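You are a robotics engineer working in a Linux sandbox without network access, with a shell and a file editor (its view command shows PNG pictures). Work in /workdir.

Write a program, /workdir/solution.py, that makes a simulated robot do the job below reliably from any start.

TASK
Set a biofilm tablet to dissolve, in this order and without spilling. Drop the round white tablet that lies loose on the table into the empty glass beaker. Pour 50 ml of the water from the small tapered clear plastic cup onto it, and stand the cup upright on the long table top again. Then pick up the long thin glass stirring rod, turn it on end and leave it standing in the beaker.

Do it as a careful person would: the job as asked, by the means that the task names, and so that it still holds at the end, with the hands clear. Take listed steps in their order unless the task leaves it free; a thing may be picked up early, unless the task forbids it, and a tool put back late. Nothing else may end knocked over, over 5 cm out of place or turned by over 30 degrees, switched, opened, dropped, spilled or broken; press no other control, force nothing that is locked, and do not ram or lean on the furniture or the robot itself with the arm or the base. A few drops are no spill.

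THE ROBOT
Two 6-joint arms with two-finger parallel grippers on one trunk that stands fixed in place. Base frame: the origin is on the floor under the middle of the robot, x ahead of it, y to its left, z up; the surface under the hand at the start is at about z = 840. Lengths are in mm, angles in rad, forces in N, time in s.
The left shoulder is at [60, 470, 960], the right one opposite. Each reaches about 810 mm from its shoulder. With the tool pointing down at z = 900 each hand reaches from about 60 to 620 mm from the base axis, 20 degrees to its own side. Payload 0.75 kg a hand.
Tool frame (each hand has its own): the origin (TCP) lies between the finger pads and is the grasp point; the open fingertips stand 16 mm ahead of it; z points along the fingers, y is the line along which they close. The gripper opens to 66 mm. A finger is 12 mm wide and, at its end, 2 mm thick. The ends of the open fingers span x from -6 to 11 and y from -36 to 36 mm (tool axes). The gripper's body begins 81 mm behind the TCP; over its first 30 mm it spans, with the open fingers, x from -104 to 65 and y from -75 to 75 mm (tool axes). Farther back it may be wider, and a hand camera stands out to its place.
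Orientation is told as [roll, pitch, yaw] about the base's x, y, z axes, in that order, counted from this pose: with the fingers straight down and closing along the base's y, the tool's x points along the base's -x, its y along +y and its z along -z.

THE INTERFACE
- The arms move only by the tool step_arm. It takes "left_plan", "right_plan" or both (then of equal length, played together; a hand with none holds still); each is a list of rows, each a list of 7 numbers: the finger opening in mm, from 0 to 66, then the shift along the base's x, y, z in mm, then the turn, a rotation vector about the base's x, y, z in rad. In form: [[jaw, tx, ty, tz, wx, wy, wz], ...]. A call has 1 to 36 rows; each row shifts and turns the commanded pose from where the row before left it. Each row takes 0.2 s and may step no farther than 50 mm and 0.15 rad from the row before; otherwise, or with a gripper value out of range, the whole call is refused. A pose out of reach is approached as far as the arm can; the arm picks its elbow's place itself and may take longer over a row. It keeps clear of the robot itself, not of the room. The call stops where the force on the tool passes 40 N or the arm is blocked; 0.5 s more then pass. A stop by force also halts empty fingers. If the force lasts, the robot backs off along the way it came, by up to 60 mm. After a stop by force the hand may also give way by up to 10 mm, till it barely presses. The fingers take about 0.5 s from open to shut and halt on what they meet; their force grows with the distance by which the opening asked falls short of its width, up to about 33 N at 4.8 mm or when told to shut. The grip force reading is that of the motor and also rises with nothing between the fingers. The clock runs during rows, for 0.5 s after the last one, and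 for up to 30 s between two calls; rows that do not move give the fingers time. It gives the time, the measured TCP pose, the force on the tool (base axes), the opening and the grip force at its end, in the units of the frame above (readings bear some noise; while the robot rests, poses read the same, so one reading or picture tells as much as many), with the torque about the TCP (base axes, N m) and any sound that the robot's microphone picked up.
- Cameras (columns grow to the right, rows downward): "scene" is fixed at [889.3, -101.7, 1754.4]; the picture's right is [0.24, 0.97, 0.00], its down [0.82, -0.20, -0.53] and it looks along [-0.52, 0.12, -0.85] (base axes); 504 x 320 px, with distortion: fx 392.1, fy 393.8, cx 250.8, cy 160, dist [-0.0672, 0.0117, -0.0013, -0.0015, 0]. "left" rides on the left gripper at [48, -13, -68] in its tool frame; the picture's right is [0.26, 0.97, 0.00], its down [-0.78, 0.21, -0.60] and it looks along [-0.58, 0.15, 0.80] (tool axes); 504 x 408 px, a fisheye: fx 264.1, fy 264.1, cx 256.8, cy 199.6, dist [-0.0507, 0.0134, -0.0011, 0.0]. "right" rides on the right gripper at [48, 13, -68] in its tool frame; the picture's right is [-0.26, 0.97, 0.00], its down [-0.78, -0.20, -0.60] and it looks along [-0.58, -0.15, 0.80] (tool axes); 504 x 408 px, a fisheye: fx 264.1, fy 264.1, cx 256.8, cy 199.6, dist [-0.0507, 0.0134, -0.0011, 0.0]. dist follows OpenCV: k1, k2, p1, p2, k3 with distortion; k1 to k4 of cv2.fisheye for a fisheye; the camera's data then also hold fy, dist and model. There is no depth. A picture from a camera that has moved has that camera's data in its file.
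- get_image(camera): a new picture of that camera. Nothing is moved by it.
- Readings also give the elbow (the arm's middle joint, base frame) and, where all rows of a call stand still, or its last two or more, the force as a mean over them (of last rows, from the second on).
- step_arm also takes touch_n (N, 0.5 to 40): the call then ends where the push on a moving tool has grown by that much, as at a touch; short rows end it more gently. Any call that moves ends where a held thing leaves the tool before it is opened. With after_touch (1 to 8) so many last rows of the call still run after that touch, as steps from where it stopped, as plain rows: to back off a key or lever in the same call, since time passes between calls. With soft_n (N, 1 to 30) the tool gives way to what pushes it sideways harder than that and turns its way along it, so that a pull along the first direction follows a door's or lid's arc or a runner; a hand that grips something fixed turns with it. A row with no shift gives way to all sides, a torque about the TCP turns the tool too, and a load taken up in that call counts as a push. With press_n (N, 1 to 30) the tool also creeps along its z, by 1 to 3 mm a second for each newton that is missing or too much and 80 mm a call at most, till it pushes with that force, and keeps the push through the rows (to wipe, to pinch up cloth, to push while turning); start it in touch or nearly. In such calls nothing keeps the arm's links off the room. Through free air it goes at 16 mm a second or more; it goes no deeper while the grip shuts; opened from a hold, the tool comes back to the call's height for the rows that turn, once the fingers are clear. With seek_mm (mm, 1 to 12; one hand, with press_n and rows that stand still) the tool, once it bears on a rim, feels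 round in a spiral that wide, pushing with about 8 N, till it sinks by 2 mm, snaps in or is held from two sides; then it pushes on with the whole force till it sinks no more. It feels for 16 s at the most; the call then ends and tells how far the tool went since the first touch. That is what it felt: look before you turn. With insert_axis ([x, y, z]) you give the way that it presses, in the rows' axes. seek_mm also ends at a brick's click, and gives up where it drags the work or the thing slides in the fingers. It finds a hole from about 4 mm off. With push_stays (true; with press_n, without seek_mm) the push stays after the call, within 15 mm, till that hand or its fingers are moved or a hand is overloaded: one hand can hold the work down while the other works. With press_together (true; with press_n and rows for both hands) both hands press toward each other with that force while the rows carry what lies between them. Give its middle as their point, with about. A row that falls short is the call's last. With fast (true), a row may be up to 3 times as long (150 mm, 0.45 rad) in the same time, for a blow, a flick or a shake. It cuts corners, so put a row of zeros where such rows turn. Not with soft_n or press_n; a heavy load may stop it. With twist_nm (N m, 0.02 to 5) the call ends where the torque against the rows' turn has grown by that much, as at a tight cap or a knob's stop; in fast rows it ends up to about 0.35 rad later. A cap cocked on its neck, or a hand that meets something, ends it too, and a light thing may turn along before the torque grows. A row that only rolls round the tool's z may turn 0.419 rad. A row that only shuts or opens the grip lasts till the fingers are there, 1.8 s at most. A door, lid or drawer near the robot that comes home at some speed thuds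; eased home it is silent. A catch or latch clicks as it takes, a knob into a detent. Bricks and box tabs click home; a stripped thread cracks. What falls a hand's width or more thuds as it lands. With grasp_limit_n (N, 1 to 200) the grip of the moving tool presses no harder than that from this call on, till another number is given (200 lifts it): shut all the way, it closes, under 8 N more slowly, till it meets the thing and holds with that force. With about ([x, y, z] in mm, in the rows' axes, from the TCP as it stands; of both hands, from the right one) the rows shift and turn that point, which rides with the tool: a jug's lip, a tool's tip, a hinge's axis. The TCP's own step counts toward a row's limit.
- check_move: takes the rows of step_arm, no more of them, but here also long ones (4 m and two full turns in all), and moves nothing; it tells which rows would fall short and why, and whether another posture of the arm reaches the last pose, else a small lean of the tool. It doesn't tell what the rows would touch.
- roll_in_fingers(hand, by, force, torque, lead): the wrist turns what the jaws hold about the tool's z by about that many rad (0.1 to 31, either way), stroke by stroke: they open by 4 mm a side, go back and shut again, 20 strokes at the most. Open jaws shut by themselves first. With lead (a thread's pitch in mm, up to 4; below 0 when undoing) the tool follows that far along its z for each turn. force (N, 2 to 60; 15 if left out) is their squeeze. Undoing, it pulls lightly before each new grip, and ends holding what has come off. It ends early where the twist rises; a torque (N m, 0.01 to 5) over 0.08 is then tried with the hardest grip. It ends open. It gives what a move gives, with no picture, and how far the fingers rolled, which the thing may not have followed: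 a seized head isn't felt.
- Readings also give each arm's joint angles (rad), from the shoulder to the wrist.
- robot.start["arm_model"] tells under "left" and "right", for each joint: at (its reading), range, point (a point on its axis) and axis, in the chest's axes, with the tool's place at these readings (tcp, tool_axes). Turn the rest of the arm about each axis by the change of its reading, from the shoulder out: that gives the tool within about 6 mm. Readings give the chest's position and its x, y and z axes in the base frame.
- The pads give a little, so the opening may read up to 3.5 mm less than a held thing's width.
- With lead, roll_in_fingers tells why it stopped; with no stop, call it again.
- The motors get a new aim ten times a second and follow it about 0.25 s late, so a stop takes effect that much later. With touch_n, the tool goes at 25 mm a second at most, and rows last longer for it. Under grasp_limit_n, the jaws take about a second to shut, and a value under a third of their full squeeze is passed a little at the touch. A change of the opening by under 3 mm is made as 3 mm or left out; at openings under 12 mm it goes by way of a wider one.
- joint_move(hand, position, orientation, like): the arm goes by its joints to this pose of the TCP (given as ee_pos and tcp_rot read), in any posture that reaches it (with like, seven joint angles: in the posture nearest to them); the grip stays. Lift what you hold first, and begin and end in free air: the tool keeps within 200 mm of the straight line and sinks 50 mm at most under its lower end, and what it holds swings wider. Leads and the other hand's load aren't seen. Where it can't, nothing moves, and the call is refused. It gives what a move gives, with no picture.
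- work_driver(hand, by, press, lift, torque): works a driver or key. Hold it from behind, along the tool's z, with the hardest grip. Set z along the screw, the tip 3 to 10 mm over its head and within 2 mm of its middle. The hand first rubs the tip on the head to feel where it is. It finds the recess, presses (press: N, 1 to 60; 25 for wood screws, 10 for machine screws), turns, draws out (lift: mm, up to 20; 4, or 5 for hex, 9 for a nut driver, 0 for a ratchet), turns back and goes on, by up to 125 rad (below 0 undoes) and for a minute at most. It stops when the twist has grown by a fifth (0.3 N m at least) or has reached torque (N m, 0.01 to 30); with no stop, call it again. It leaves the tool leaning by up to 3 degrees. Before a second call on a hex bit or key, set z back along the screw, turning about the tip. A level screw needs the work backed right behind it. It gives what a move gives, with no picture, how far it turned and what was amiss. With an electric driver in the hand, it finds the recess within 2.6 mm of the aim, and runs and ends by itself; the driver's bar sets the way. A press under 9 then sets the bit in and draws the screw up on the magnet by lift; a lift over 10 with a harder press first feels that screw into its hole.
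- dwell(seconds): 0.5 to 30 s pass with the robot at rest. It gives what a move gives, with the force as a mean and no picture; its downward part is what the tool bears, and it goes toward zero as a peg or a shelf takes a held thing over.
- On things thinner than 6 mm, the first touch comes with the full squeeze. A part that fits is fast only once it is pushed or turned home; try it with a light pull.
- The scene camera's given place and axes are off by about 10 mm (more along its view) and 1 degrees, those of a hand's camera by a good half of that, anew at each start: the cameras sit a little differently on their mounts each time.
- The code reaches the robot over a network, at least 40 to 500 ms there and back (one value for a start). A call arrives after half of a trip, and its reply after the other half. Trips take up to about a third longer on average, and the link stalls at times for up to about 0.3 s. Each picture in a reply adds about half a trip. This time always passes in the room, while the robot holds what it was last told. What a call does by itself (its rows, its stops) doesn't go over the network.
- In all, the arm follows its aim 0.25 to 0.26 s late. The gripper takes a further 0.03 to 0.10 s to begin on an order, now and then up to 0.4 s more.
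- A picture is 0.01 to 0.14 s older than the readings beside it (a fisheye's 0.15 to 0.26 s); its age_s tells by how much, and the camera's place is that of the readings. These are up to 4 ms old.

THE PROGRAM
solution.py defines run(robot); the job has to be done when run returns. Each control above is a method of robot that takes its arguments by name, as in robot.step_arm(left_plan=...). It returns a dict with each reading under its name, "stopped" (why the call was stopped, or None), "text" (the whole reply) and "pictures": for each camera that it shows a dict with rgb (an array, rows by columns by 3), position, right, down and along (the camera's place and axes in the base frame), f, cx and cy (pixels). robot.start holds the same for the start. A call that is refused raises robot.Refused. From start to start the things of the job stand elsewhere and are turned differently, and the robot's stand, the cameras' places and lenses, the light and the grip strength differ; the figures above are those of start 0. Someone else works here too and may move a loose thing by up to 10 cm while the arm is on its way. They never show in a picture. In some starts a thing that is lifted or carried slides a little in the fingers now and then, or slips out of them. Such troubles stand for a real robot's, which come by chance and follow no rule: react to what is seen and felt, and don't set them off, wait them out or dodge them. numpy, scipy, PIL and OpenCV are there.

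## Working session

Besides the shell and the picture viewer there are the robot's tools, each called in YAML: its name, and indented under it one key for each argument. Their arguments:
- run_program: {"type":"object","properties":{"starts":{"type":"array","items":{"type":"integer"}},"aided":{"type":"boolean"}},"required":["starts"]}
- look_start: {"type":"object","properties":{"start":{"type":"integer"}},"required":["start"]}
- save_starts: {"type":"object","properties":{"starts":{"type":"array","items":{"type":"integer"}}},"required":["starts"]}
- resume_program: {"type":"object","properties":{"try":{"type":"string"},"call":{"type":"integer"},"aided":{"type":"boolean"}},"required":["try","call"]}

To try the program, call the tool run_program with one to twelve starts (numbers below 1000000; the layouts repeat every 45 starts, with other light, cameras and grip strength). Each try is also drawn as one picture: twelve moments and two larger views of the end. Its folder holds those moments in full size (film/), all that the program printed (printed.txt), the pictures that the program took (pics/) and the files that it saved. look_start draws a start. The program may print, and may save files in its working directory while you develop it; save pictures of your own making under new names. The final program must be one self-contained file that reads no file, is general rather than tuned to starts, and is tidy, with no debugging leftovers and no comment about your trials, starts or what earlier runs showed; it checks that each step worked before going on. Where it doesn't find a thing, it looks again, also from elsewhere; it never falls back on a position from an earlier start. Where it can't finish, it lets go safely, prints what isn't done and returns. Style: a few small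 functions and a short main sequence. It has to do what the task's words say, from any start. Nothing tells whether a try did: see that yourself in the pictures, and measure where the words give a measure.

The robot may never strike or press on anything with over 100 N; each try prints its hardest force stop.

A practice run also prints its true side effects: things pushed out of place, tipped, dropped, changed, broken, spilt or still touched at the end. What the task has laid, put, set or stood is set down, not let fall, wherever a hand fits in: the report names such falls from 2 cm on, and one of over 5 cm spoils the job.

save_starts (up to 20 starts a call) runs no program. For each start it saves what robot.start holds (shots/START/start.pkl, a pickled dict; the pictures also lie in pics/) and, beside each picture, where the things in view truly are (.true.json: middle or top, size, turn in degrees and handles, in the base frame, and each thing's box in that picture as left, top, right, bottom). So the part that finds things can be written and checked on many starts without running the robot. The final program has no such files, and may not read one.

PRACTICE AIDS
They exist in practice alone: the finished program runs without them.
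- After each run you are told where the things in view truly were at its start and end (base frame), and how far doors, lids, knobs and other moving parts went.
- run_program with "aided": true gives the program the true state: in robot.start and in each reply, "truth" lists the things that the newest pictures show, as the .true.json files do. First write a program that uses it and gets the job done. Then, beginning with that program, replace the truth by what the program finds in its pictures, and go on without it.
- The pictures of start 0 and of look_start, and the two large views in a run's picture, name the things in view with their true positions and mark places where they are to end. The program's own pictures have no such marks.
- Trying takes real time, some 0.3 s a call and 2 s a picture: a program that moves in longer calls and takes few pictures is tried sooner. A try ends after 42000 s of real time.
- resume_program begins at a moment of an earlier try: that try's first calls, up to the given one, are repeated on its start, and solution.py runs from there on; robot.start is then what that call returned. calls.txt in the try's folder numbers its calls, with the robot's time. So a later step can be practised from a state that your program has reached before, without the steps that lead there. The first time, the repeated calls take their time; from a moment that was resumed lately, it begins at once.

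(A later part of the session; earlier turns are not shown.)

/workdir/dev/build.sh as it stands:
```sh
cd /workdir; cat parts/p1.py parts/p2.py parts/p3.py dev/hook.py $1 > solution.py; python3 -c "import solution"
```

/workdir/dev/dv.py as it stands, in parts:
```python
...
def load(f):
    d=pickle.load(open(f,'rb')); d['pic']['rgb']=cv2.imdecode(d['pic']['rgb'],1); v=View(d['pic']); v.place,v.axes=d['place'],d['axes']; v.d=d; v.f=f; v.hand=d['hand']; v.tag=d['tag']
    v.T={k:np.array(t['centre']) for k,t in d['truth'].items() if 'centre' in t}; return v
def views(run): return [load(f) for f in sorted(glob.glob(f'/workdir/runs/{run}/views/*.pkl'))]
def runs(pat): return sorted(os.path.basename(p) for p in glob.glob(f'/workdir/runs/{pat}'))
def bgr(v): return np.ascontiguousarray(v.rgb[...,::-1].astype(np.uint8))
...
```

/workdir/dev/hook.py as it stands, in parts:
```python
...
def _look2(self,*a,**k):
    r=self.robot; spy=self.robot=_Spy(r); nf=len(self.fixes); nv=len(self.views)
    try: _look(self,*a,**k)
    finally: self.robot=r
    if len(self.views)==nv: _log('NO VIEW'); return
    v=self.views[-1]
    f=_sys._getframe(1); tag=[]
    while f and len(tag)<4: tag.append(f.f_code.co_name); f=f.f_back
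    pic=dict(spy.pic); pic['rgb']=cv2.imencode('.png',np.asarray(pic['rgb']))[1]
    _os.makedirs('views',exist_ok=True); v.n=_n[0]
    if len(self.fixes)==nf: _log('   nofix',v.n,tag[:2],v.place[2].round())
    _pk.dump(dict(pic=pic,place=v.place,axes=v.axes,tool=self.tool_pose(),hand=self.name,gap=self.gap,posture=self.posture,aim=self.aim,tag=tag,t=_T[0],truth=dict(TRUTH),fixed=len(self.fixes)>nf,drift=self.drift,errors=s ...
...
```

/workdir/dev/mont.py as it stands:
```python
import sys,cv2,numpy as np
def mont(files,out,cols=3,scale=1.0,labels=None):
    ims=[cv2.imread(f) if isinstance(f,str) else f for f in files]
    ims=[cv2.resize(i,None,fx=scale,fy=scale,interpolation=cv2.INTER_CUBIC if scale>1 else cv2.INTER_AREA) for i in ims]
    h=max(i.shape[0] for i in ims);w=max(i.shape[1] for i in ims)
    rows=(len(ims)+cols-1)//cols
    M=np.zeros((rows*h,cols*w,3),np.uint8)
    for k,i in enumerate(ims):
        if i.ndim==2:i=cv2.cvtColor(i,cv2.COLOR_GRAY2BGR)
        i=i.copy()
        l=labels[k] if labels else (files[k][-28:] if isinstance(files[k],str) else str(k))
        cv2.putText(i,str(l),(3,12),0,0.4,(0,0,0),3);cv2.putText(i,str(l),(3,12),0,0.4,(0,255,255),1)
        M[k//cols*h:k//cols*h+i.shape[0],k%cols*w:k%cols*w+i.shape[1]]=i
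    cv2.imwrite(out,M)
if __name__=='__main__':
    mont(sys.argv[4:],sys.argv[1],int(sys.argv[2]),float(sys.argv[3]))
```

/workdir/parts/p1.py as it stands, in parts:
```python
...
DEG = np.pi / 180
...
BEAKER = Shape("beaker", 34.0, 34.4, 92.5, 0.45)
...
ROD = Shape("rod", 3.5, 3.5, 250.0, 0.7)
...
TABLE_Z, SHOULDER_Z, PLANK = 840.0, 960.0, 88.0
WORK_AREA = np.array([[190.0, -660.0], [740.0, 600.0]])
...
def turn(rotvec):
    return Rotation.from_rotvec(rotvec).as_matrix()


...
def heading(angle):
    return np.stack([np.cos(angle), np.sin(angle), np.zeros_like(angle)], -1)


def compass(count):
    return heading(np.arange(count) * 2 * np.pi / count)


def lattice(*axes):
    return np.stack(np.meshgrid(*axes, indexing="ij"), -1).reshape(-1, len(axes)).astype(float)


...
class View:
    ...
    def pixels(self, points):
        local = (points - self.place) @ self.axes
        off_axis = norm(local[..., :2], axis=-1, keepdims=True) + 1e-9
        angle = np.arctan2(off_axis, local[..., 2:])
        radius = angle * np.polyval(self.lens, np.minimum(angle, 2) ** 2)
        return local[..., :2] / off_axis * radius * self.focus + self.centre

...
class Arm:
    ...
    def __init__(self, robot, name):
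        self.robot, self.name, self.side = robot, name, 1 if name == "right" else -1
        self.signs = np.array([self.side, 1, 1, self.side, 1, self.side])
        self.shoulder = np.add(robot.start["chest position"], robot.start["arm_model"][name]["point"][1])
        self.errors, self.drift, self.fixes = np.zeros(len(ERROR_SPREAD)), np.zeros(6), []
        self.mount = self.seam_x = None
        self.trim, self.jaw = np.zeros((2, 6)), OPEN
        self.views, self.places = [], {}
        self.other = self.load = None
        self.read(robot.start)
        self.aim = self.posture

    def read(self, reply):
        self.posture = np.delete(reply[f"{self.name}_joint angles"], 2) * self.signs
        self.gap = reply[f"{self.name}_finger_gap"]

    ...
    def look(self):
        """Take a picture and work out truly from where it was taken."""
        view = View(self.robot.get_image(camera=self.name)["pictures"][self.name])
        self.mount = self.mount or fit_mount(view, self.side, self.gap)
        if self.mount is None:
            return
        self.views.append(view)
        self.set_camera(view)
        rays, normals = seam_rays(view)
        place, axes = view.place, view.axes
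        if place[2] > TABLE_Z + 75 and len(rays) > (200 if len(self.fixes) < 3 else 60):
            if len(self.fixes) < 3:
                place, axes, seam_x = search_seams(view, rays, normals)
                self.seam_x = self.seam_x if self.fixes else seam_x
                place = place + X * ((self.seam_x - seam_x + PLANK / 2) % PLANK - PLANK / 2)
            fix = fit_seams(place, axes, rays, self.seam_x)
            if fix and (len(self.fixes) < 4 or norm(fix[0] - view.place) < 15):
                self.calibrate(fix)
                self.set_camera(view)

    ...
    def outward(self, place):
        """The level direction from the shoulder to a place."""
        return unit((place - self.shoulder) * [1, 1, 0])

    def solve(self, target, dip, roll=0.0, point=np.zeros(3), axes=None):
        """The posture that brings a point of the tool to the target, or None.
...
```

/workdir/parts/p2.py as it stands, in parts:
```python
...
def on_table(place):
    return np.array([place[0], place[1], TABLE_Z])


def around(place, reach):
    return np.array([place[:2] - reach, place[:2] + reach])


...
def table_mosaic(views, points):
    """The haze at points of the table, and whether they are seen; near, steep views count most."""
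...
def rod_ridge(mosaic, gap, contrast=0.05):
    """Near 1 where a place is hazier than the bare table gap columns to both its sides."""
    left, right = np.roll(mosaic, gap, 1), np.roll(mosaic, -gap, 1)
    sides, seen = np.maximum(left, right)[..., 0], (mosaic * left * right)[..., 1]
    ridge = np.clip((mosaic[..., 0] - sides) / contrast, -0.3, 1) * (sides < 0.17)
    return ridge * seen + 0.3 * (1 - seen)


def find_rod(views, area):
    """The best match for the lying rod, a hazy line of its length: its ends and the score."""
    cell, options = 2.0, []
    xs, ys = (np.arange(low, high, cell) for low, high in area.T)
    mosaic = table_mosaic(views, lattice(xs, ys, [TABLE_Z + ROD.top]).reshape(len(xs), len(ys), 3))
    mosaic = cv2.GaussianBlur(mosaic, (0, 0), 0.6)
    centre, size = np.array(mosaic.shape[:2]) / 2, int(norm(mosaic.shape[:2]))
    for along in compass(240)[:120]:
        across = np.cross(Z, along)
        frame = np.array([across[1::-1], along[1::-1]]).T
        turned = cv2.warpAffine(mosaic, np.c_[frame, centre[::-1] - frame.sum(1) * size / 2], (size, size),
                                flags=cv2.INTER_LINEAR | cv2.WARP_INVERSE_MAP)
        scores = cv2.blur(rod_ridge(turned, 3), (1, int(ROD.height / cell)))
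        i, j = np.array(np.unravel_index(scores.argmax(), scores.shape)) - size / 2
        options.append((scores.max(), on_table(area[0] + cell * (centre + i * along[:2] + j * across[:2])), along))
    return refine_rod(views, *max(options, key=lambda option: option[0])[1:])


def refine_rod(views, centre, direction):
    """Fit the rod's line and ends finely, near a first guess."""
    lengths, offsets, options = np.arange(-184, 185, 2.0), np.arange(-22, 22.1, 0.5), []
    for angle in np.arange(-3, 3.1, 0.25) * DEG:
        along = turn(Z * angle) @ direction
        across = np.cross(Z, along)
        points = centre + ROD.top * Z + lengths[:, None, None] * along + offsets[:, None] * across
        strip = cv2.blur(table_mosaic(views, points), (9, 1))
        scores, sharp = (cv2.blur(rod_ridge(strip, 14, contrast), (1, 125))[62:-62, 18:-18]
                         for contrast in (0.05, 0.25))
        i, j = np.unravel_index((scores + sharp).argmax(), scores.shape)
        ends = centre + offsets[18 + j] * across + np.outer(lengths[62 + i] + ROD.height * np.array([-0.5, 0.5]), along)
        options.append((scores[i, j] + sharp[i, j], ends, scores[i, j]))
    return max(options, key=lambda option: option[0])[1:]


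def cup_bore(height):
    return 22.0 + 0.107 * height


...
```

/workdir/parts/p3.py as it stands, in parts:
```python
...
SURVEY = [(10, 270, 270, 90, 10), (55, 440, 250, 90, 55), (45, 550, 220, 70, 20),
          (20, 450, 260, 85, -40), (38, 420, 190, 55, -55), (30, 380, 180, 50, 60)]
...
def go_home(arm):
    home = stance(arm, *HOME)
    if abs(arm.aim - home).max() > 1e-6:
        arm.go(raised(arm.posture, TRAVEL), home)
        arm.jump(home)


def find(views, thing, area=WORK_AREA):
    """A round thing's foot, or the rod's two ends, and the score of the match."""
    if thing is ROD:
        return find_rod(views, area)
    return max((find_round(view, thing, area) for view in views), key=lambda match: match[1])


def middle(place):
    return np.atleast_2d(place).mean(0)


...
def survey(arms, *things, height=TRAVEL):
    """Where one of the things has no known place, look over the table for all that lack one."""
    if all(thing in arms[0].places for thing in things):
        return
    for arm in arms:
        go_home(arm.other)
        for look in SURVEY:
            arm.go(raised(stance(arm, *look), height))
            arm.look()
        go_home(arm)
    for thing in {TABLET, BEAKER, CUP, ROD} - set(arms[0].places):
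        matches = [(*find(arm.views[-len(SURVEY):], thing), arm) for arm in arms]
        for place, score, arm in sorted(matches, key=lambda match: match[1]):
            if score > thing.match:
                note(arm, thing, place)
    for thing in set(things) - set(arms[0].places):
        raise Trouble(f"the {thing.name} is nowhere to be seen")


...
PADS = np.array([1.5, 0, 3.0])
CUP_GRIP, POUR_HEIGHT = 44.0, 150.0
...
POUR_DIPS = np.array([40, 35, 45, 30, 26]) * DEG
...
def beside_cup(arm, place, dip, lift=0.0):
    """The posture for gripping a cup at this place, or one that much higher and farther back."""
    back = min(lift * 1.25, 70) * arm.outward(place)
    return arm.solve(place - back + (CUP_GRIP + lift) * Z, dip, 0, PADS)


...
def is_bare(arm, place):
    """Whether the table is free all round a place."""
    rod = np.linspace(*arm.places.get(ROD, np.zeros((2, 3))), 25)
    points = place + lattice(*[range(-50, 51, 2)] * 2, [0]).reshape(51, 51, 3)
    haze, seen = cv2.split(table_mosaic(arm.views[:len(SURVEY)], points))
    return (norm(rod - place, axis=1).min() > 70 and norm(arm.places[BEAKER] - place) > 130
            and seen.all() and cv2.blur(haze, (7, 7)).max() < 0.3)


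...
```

```bash
cd /workdir; df -h /workdir | tail -1; du -sh runs; for s in 2 13; do echo == $s; grep -v nofix runs/029_start$s/log.txt | cut -c1-130 | sed -n '18,34p'; done; echo == 27;  grep -v nofix runs/029_start27/log.txt | cut -c1-130 | sed -n '1,75p' | grep -v -E "fit_rim|locate"; echo == 6;  grep -v nofix runs/029_start6/log.txt | cut -c1-130 | grep -E "rod|grip|TROU"
```

```text
/dev/vda        252G  2.6G   79G   4% /
977M	runs
== 2
 149.7 fit_rim 18 beaker [0. 1. 0.] 0.50
 152.2    !! right ['heard: thud'] [41.2 37.4 60.7 -0.6 45.4 -2.7] [11.3 10.4 -2.2]
 169.8 find 19 beaker [553.6 -43.3] 0.68 [6.9 4.6] locate
 169.8 tablet_in_beaker True
 183.8 find 20 beaker [557.8 -47.2] 0.50 [8.3 4.1] locate
 188.7 find 21 cup [439.9 261.7] 0.99 [-0.1 -1.5] locate
 188.7 choose pour_options left 26.0
 197.3 find 22 cup [438.4 264.7] 0.56 [-1.5  3. ] close_in
 200.2 find 23 cup [315.9 211. ] 0.06 [-122.5  -53.7] close_in
 200.2 TROUBLE things are not where they were around the cup
 280.8 find 29 tablet [561.8 -45.4] 0.73  survey
 280.8 find 35 tablet [559.9 -41.2] 0.67  survey
 280.8 find 29 cup [439.8 263.7] 1.03  survey
 280.8 find 35 cup [436.9 258.1] 0.32  survey
 291.2 find 36 beaker [556.3 -46.5] 0.52 [-1.5  0.7] locate
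 296.2 find 37 cup [440.  260.8] 0.98 [ 0.2 -2.9] locate
 296.2 choose pour_options left 26.0
== 13
 137.8 fit_rim 18 beaker [-0.8  1.2  0. ] 0.36
 157.6 find 19 beaker [601.6  16.3] 0.51 [-1.5  1.3] locate
 157.6 tablet_in_beaker True
 170.8 find 20 beaker [601.5  15.3] 0.47 [-0.1 -1. ] locate
 175.1 find 21 cup [474.9 281.3] 0.99 [-0.1 -1.2] locate
 175.1 choose pour_options left 26.0
 183.1 find 22 cup [473.9 280.9] 0.54 [-1.  -0.4] close_in
 185.6 find 23 cup [371.9 155.7] 0.08 [-102.  -125.2] close_in
 185.6 TROUBLE things are not where they were around the cup
 258.8 find 29 tablet [605.   11.7] 0.71  survey
 258.8 find 35 tablet [598.   11.2] 0.68  survey
 258.8 find 29 cup [474.7 281.1] 0.96  survey
 258.8 find 35 cup [468.6 272.7] 0.46  survey
 268.6 find 36 beaker [601.7  14.6] 0.63 [ 0.2 -0.7] locate
 272.9 find 37 cup [475.1 280.1] 0.98 [ 0.4 -1. ] locate
 272.9 choose pour_options left 26.0
 280.9 find 38 cup [473.6 280.5] 0.45 [-1.5  0.4] close_in
== 27
  88.3 find 5 cup [593.5 185.9] 0.91  survey
  88.3 find 11 cup [ 726.4 -298. ] 0.25  survey
  88.3 find 5 beaker [536.7 -73.2] 0.54  survey
  88.3 find 11 beaker [533.6 -74.8] 0.82  survey
  88.3 find 5 rod [ 403.  -275.1] 0.81  survey
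  88.3 find 11 rod [ 417.5 -280.5] 0.97  survey
  88.3 find 5 tablet [464.4 171.9] 0.79  survey
  88.3 find 11 tablet [462.2 168.2] 0.77  survey
 105.0 tablet_in_beaker False
 123.9 choose tablet_options left [45.0, 0.0, 30.0]
 132.4 find 15 tablet [465.2 172.1] 0.46 [0.7 0.7] close_in
 135.5 find 16 tablet [412.1 154.6] 0.27 [-53.1 -17.5] close_in
 135.5 TROUBLE things are not where they were around the tablet
 148.7 tablet_in_beaker False
 230.5 find 23 tablet [411.2 157. ] 0.79  survey
 230.5 find 29 tablet [408.7 153.4] 0.78  survey
 243.8 choose tablet_options left [45.0, 0.0, 30.0]
 252.3 find 32 tablet [412.  155.4] 0.47 [1.3 0.8] close_in
 255.4 find 33 tablet [408.8 154.7] 0.77 [-3.2 -0.7] close_in
 263.4 grip left 48.7 [-6.5  7.1  0.6] tcp [404.9 158.1 859.3]
 307.4 tablet_in_beaker True
 333.7 find 39 cup [593.  181.5] 0.75 [-0.4  0.2] close_in
 336.7 find 40 cup [592.6 182.2] 0.53 [-0.4  0.7] close_in
 336.7 water_in_cup 78.6 [(79.5, 0.81), (78.6, 0.9)]
 345.9 grip left 54.3 [ 6.5 -3.2  0.4] tcp [592.8 183.9 887.5]
 383.6 choose pour_options right 40.0
 392.1 find 43 cup [382.5  -3.1] 0.86 [-0.7 -0.7] close_in
 395.1 find 44 cup [381.2  -3.8] 0.41 [-1.3 -0.7] close_in
 395.1 water_in_cup 79.3 [(79.3, 0.84), (79.3, 0.98)]
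 403.9 grip right 52.9 [ -9.1 -12.7   1.7] tcp [380.6  -4.2 886.8]
 435.1 tip_cup holds 79.3 keep 29.3 peak 68.2
 536.4 choose pour_options right 40.0
 545.5 find 49 cup [382.3  -0.7] 0.94 [-0.7 -0.4] close_in
 548.9 find 50 cup [381.9  -1.1] 0.63 [-0.4 -0.4] close_in
 548.9 water_in_cup 28.8 [(29.0, 0.81), (28.8, 0.87)]
 564.5 choose rod_options right [[[-1.0, -0.1, -0.0], 185, 12.0, 0.0], 12.0, 172.0]
 581.1 find 52 rod [ 410.5 -281. ] 0.94 [-7.  -0.5] close_in
 585.5 find 53 rod [ 385.6 -282.6] 0.92 [-25.   -1.5] close_in
 585.5 TROUBLE things are not where they were around the rod
 607.7 choose rod_options right [[[-1.0, -0.1, -0.0], 185, 12.0, 0.0], 12.0, 172.0]
 623.8 find 55 rod [ 412.5 -280.9] 0.85 [26.9  1.6] close_in
 623.8 TROUBLE things are not where they were around the rod
 645.2 choose rod_options right [[[-1.0, -0.1, -0.0], 185, 12.0, 0.0], 12.0, 172.0]
 661.4 find 57 rod [ 411.5 -281. ] 0.92 [-1.  -0.1] close_in
 661.4 find 57 cup [382.5  -7.2] 0.50 [-0.7 -0.4] <genexpr>
 665.4 find 58 rod [ 386.6 -282.7] 0.92 [-24.9  -1.7] close_in
 665.4 TROUBLE things are not where they were around the rod
 688.1 choose rod_options right [[[-1.0, -0.1, -0.0], 185, 12.0, 0.0], 12.0, 172.0]
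== 6
  75.3 find 5 rod [ 414.5 -386.9] 0.43  survey
  75.3 find 11 rod [ 455.8 -388.5] 0.88  survey
 111.5 grip right 49.0 [-10.2 -15.4   1.4] tcp [394.5  36.9 863. ]
 178.2 grip left 53.3 [ 6.3 -5.1 -0.9] tcp [578.6 131.2 886.7]
 231.7 grip right 52.7 [-9.3 -9.4  3.7] tcp [382.  -79.7 887. ]
 377.5 choose rod_options right [[[-0.9, 0.3, 0.0], 185, 12.0, 0.0], 12.0, -172.0]
 392.9 find 35 rod [ 453.5 -391.9] 0.89 [-2.3 -3.4] close_in
 396.3 find 36 rod [ 449.2 -389.3] 0.91 [-4.4  2.6] close_in
 405.2 grip right 0.0 [17.2  1.  10.4] tcp [ 503.5 -406.1  854.2]
 405.2 TROUBLE the fingers missed the rod
 429.7 choose rod_options right [[[-0.9, 0.3, 0.0], 185, 12.0, 0.0], 12.0, -172.0]
 444.9 find 38 rod [ 507.9 -387. ] 0.83 [58.7  2.3] close_in
 444.9 TROUBLE things are not where they were around the rod
 464.4 choose rod_options right [[[0.9, -0.3, -0.0], 185, 12.0, 0.0], 12.0, -172.0]
 473.8 find 40 rod [ 498.1 -383.9] 0.89 [-9.8  3.1] close_in
 477.2 find 41 rod [ 498.9 -384.6] 0.94 [ 0.8 -0.7] close_in
 486.1 grip right 5.9 [-2.2 -1.5  8.7] tcp [ 444.9 -367.9  854.1]
 553.3 leaning_rod_score 0.77
 553.3 rod_in_beaker True
```

```bash
cd /workdir; rm -f v/*.png; grep -v nofix runs/029_start27/log.txt | awk '$1>430 && $1<540' | cut -c1-120; python3 - <<'E'
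exec(open('/workdir/dev/dv.py').read())
def g(r,i): return load(f'runs/{r}/views/{i:03d}.pkl')
S=[g('029_start27',52),g('029_start27',53),g('029_start27',15),g('029_start2',17),g('029_start2',18),g('029_start2',23)]
ims=[]
for v in S:
    im=bgr(v); P=v.d['places'].get('beaker')
    C=[P+BEAKER.top*compass(12)+BEAKER.height*Z]
    if 'start27' in v.f: C.append(np.array([417.5,-280.5,843.5])+np.outer([-125,125],heading(np.array(4*DEG))))
    for u in v.pixels(np.vstack(C)): cv2.circle(im,tuple(np.round(u).astype(int).tolist()),2,(0,255,0),-1)
    ims.append(im)
mont(ims,'v/a.png',3,1,[v.f[-22:] for v in S])
E
```

```text
 435.1 tip_cup holds 79.3 keep 29.3 peak 68.2
 502.3 find 47 beaker [534.9 -75.2] 0.79 [-0.4 -1.8] locate
 536.4 find 48 cup [383.   -0.3] 0.93 [1.8 3.5] locate
 536.4 choose pour_options right 40.0
```

View /workdir/v/a.png

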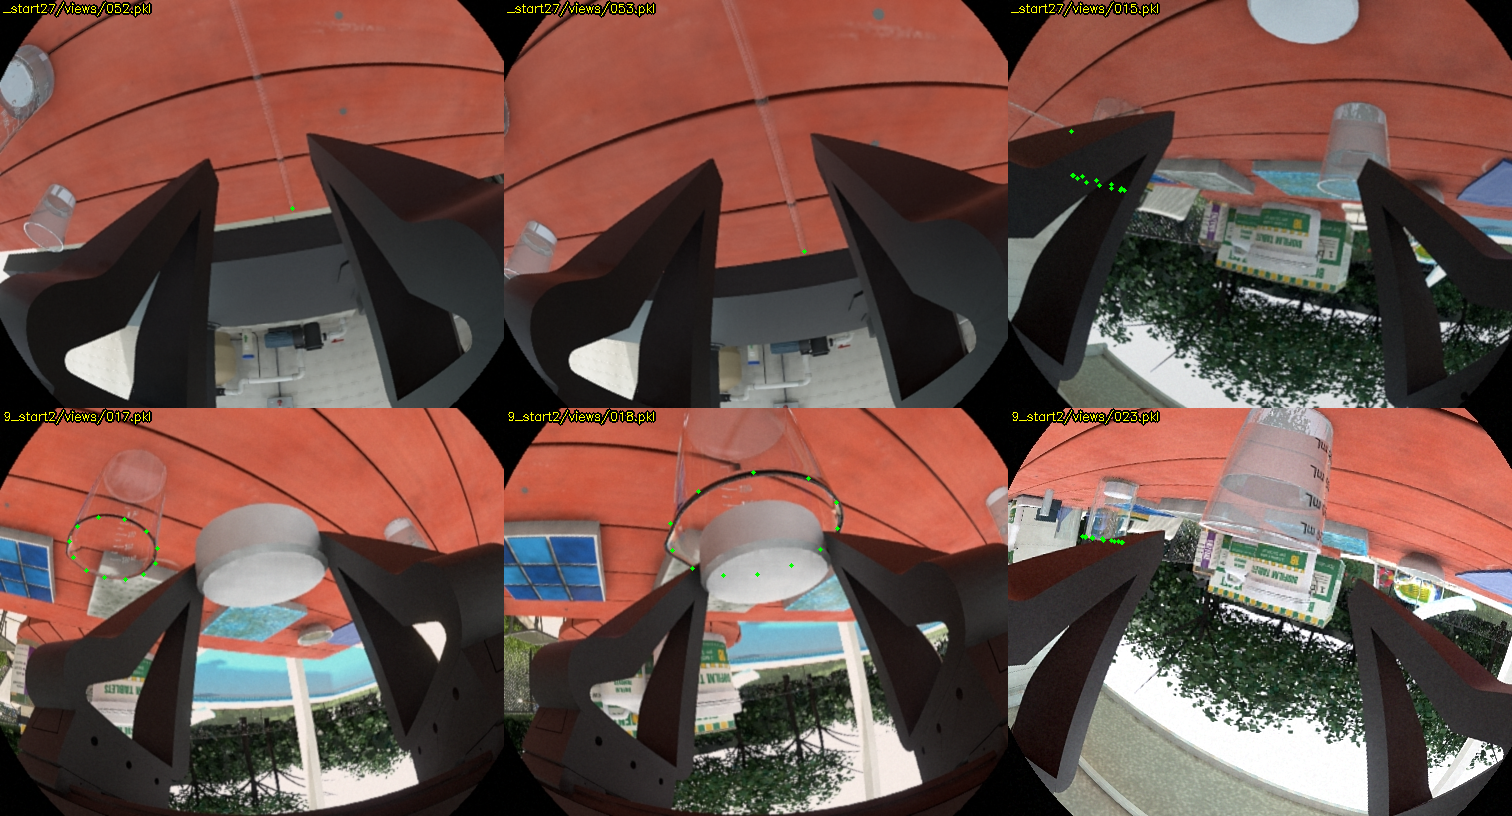

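```bash
cd /workdir; python3 - <<'E'
def rep(a,b):
    global p
    assert a in p, a
    p=p.replace(a,b)
p=open('parts/p1.py').read()
rep("self.views, self.places = [], {}","self.views, self.overview, self.places = [], [], {}")
rep("self.views.append(view)","self.views = [*self.views[-5:], view]")
open('parts/p1.py','w').write(p)
p=open('parts/p2.py').read()
a=p.index("def find_rod(views, area):"); b=p.index("def cup_bore")
p=p[:a]+'''def find_rod(views, area):
    """The best match for the lying rod, a hazy line of its length: its ends and the score."""
    cell, options = 2.0, []
    xs, ys = (np.arange(low, high, cell) for low, high in area.T)
    mosaic = table_mosaic(views, lattice(xs, ys, [TABLE_Z + ROD.top]).reshape(len(xs), len(ys), 3))
    mosaic = cv2.GaussianBlur(mosaic, (0, 0), 0.6)
    centre, size = np.array(mosaic.shape[:2]) / 2, int(norm(mosaic.shape[:2]))
    expected = on_table(area[0] + cell * centre)
    for along in compass(240)[:120]:
        across = np.cross(Z, along)
        frame = np.array([across[1::-1], along[1::-1]]).T
        turned = cv2.warpAffine(mosaic, np.c_[frame, centre[::-1] - frame.sum(1) * size / 2], (size, size),
                                flags=cv2.INTER_LINEAR | cv2.WARP_INVERSE_MAP)
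        scores = cv2.blur(rod_ridge(turned, 3), (1, int(ROD.height / cell)))
        i, j = np.array(np.unravel_index(scores.argmax(), scores.shape)) - size / 2
        options.append((scores.max(), expected + cell * (i * along + j * across), along))
    return refine_rod(views, *max(options, key=lambda option: option[0])[1:], expected)


def refine_rod(views, centre, direction, expected):
    """Fit the rod's line and ends finely; if no end shows, keep its middle near the expected one."""
    lengths, offsets, options = np.arange(-184, 185, 2.0), np.arange(-22, 22.1, 0.5), []
    for angle in np.arange(-3, 3.1, 0.25) * DEG:
        along = turn(Z * angle) @ direction
        across = np.cross(Z, along)
        points = centre + lengths[:, None, None] * along + offsets[:, None] * across
        strip = cv2.blur(table_mosaic(views, points + ROD.top * Z), (9, 1))
        scores, sharp = (cv2.blur(rod_ridge(strip, 14, contrast), (1, 125))[62:-62, 18:-18]
                         for contrast in (0.05, 0.25))
        middles = points[62:-62, 18:-18]
        total = scores + sharp - 0.002 * abs((middles - expected) @ along)
        best = np.unravel_index(total.argmax(), total.shape)
        options.append((total[best], middles[best] + np.outer([-0.5, 0.5], ROD.height * along), scores[best]))
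    return max(options, key=lambda option: option[0])[1:]


'''+p[b:]
open('parts/p2.py','w').write(p)
p=open('parts/p3.py').read()
rep('''            arm.look()
        go_home(arm)
''','''            arm.look()
        arm.overview = arm.views
        go_home(arm)
''')
rep("find(arm.views[-len(SURVEY):], thing)","find(arm.overview, thing)")
rep("table_mosaic(arm.views[:len(SURVEY)], points)","table_mosaic(arm.overview, points)")
rep('''    """The posture for gripping a cup at this place, or one that much higher and farther back."""
    back = min(lift * 1.25, 70) * arm.outward(place)
    return arm.solve(place - back + (CUP_GRIP + lift) * Z, dip, 0, PADS)
''','''    """The posture for gripping a cup at this place, or a higher one, farther back, that looks into it."""
    back, dip = min(lift * 1.25, 70), dip + max(POUR_DIPS[0] - dip, 0) * min(lift / 40, 1)
    return arm.solve(place - back * arm.outward(place) + (CUP_GRIP + lift) * Z, dip, 0, PADS)
''')
open('parts/p3.py','w').write(p)
h=open('dev/hook.py').read()
h=h.replace("nv=len(self.views)","nv=self.views").replace("if len(self.views)==nv:","if self.views is nv:")
open('dev/hook.py','w').write(h)
E
cat > dev/t5.py <<'E'
exec(open('/workdir/dev/dv.py').read())
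L=pickle.load(open('/workdir/dev/layouts.pkl','rb'))
for r in runs('02[5679]*'):
    out=[]; fs=sorted(glob.glob(f'runs/{r}/views/*.pkl'))
    if not fs: continue
    k=int(r.split('start')[1])%45; T=np.array(L[k]['rod']['centre'][:2]); al=heading(np.array(L[k]['rod']['yaw']*DEG))[:2]; ac=al[::-1]*[-1,1]
    sh=lambda e,s:'%+.0f/%+.0f %.2f'%((middle(e)[:2]-T)@al,(middle(e)[:2]-T)@ac,s)
    V=[load(f) for f in fs[:12]]
    for S in(V[:6],V[6:]): out.append(sh(*find_rod(S,WORK_AREA)))
    n=0
    for f in fs:
        d=pickle.load(open(f,'rb'))
        if d['tag'][:2]==['close_in','stand_rod'] and n<2:
            v=load(f); n+=1; out.append('| '+sh(*find_rod([v],around(middle(d['places']['rod']),240))))
    print(r,*out)
E
python3 dev/t5.py
```

```text
025_start16 -2/+4 0.99 +0/-1 0.99 | +1/+0 0.91 | +0/-0 0.95
025_start5 -1/-7 0.97 +2/-1 0.99 | +3/-2 0.91 | -2/-1 0.95
026_start24 +0/-2 0.98 +0/-2 0.99 | +1/-2 0.96 | +0/-2 0.97
026_start28 +7/-6 0.98 +5/-0 0.98 | +8/+1 0.94 | +9/+2 0.96
026_start9 -13/-2 0.94 -7/-8 0.97
027_start0 +0/-0 0.86 +6/+4 0.95 | +3/+5 0.93 | +0/+5 0.96
027_start44 +2/+8 0.88 +2/+5 0.99 | +1/+6 0.93 | -6/+6 0.96
027_start6 -63/+49 0.41 -6/+1 0.88
027_start8 -41/+2 0.88 -5/-1 0.98 | -2/-3 0.91 | -5/-2 0.95
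029_start13 -4/-3 0.93 +3/-6 0.99
029_start2 -3/+0 0.92 -7/-2 0.95
029_start25 -4/+2 0.98 -2/-8 0.98
029_start27 +40/+9 0.82 -0/+3 0.97 | -5/+2 0.94 | -6/+3 0.92
029_start42 -9/-0 0.96 -9/-2 0.97
029_start43 +7/-2 0.80 +5/+2 0.98
029_start6 -66/+47 0.39 -8/+1 0.88 | -5/-3 0.89 | -8/-2 0.90
029_start9 -11/-3 0.95 -7/-8 0.97
```

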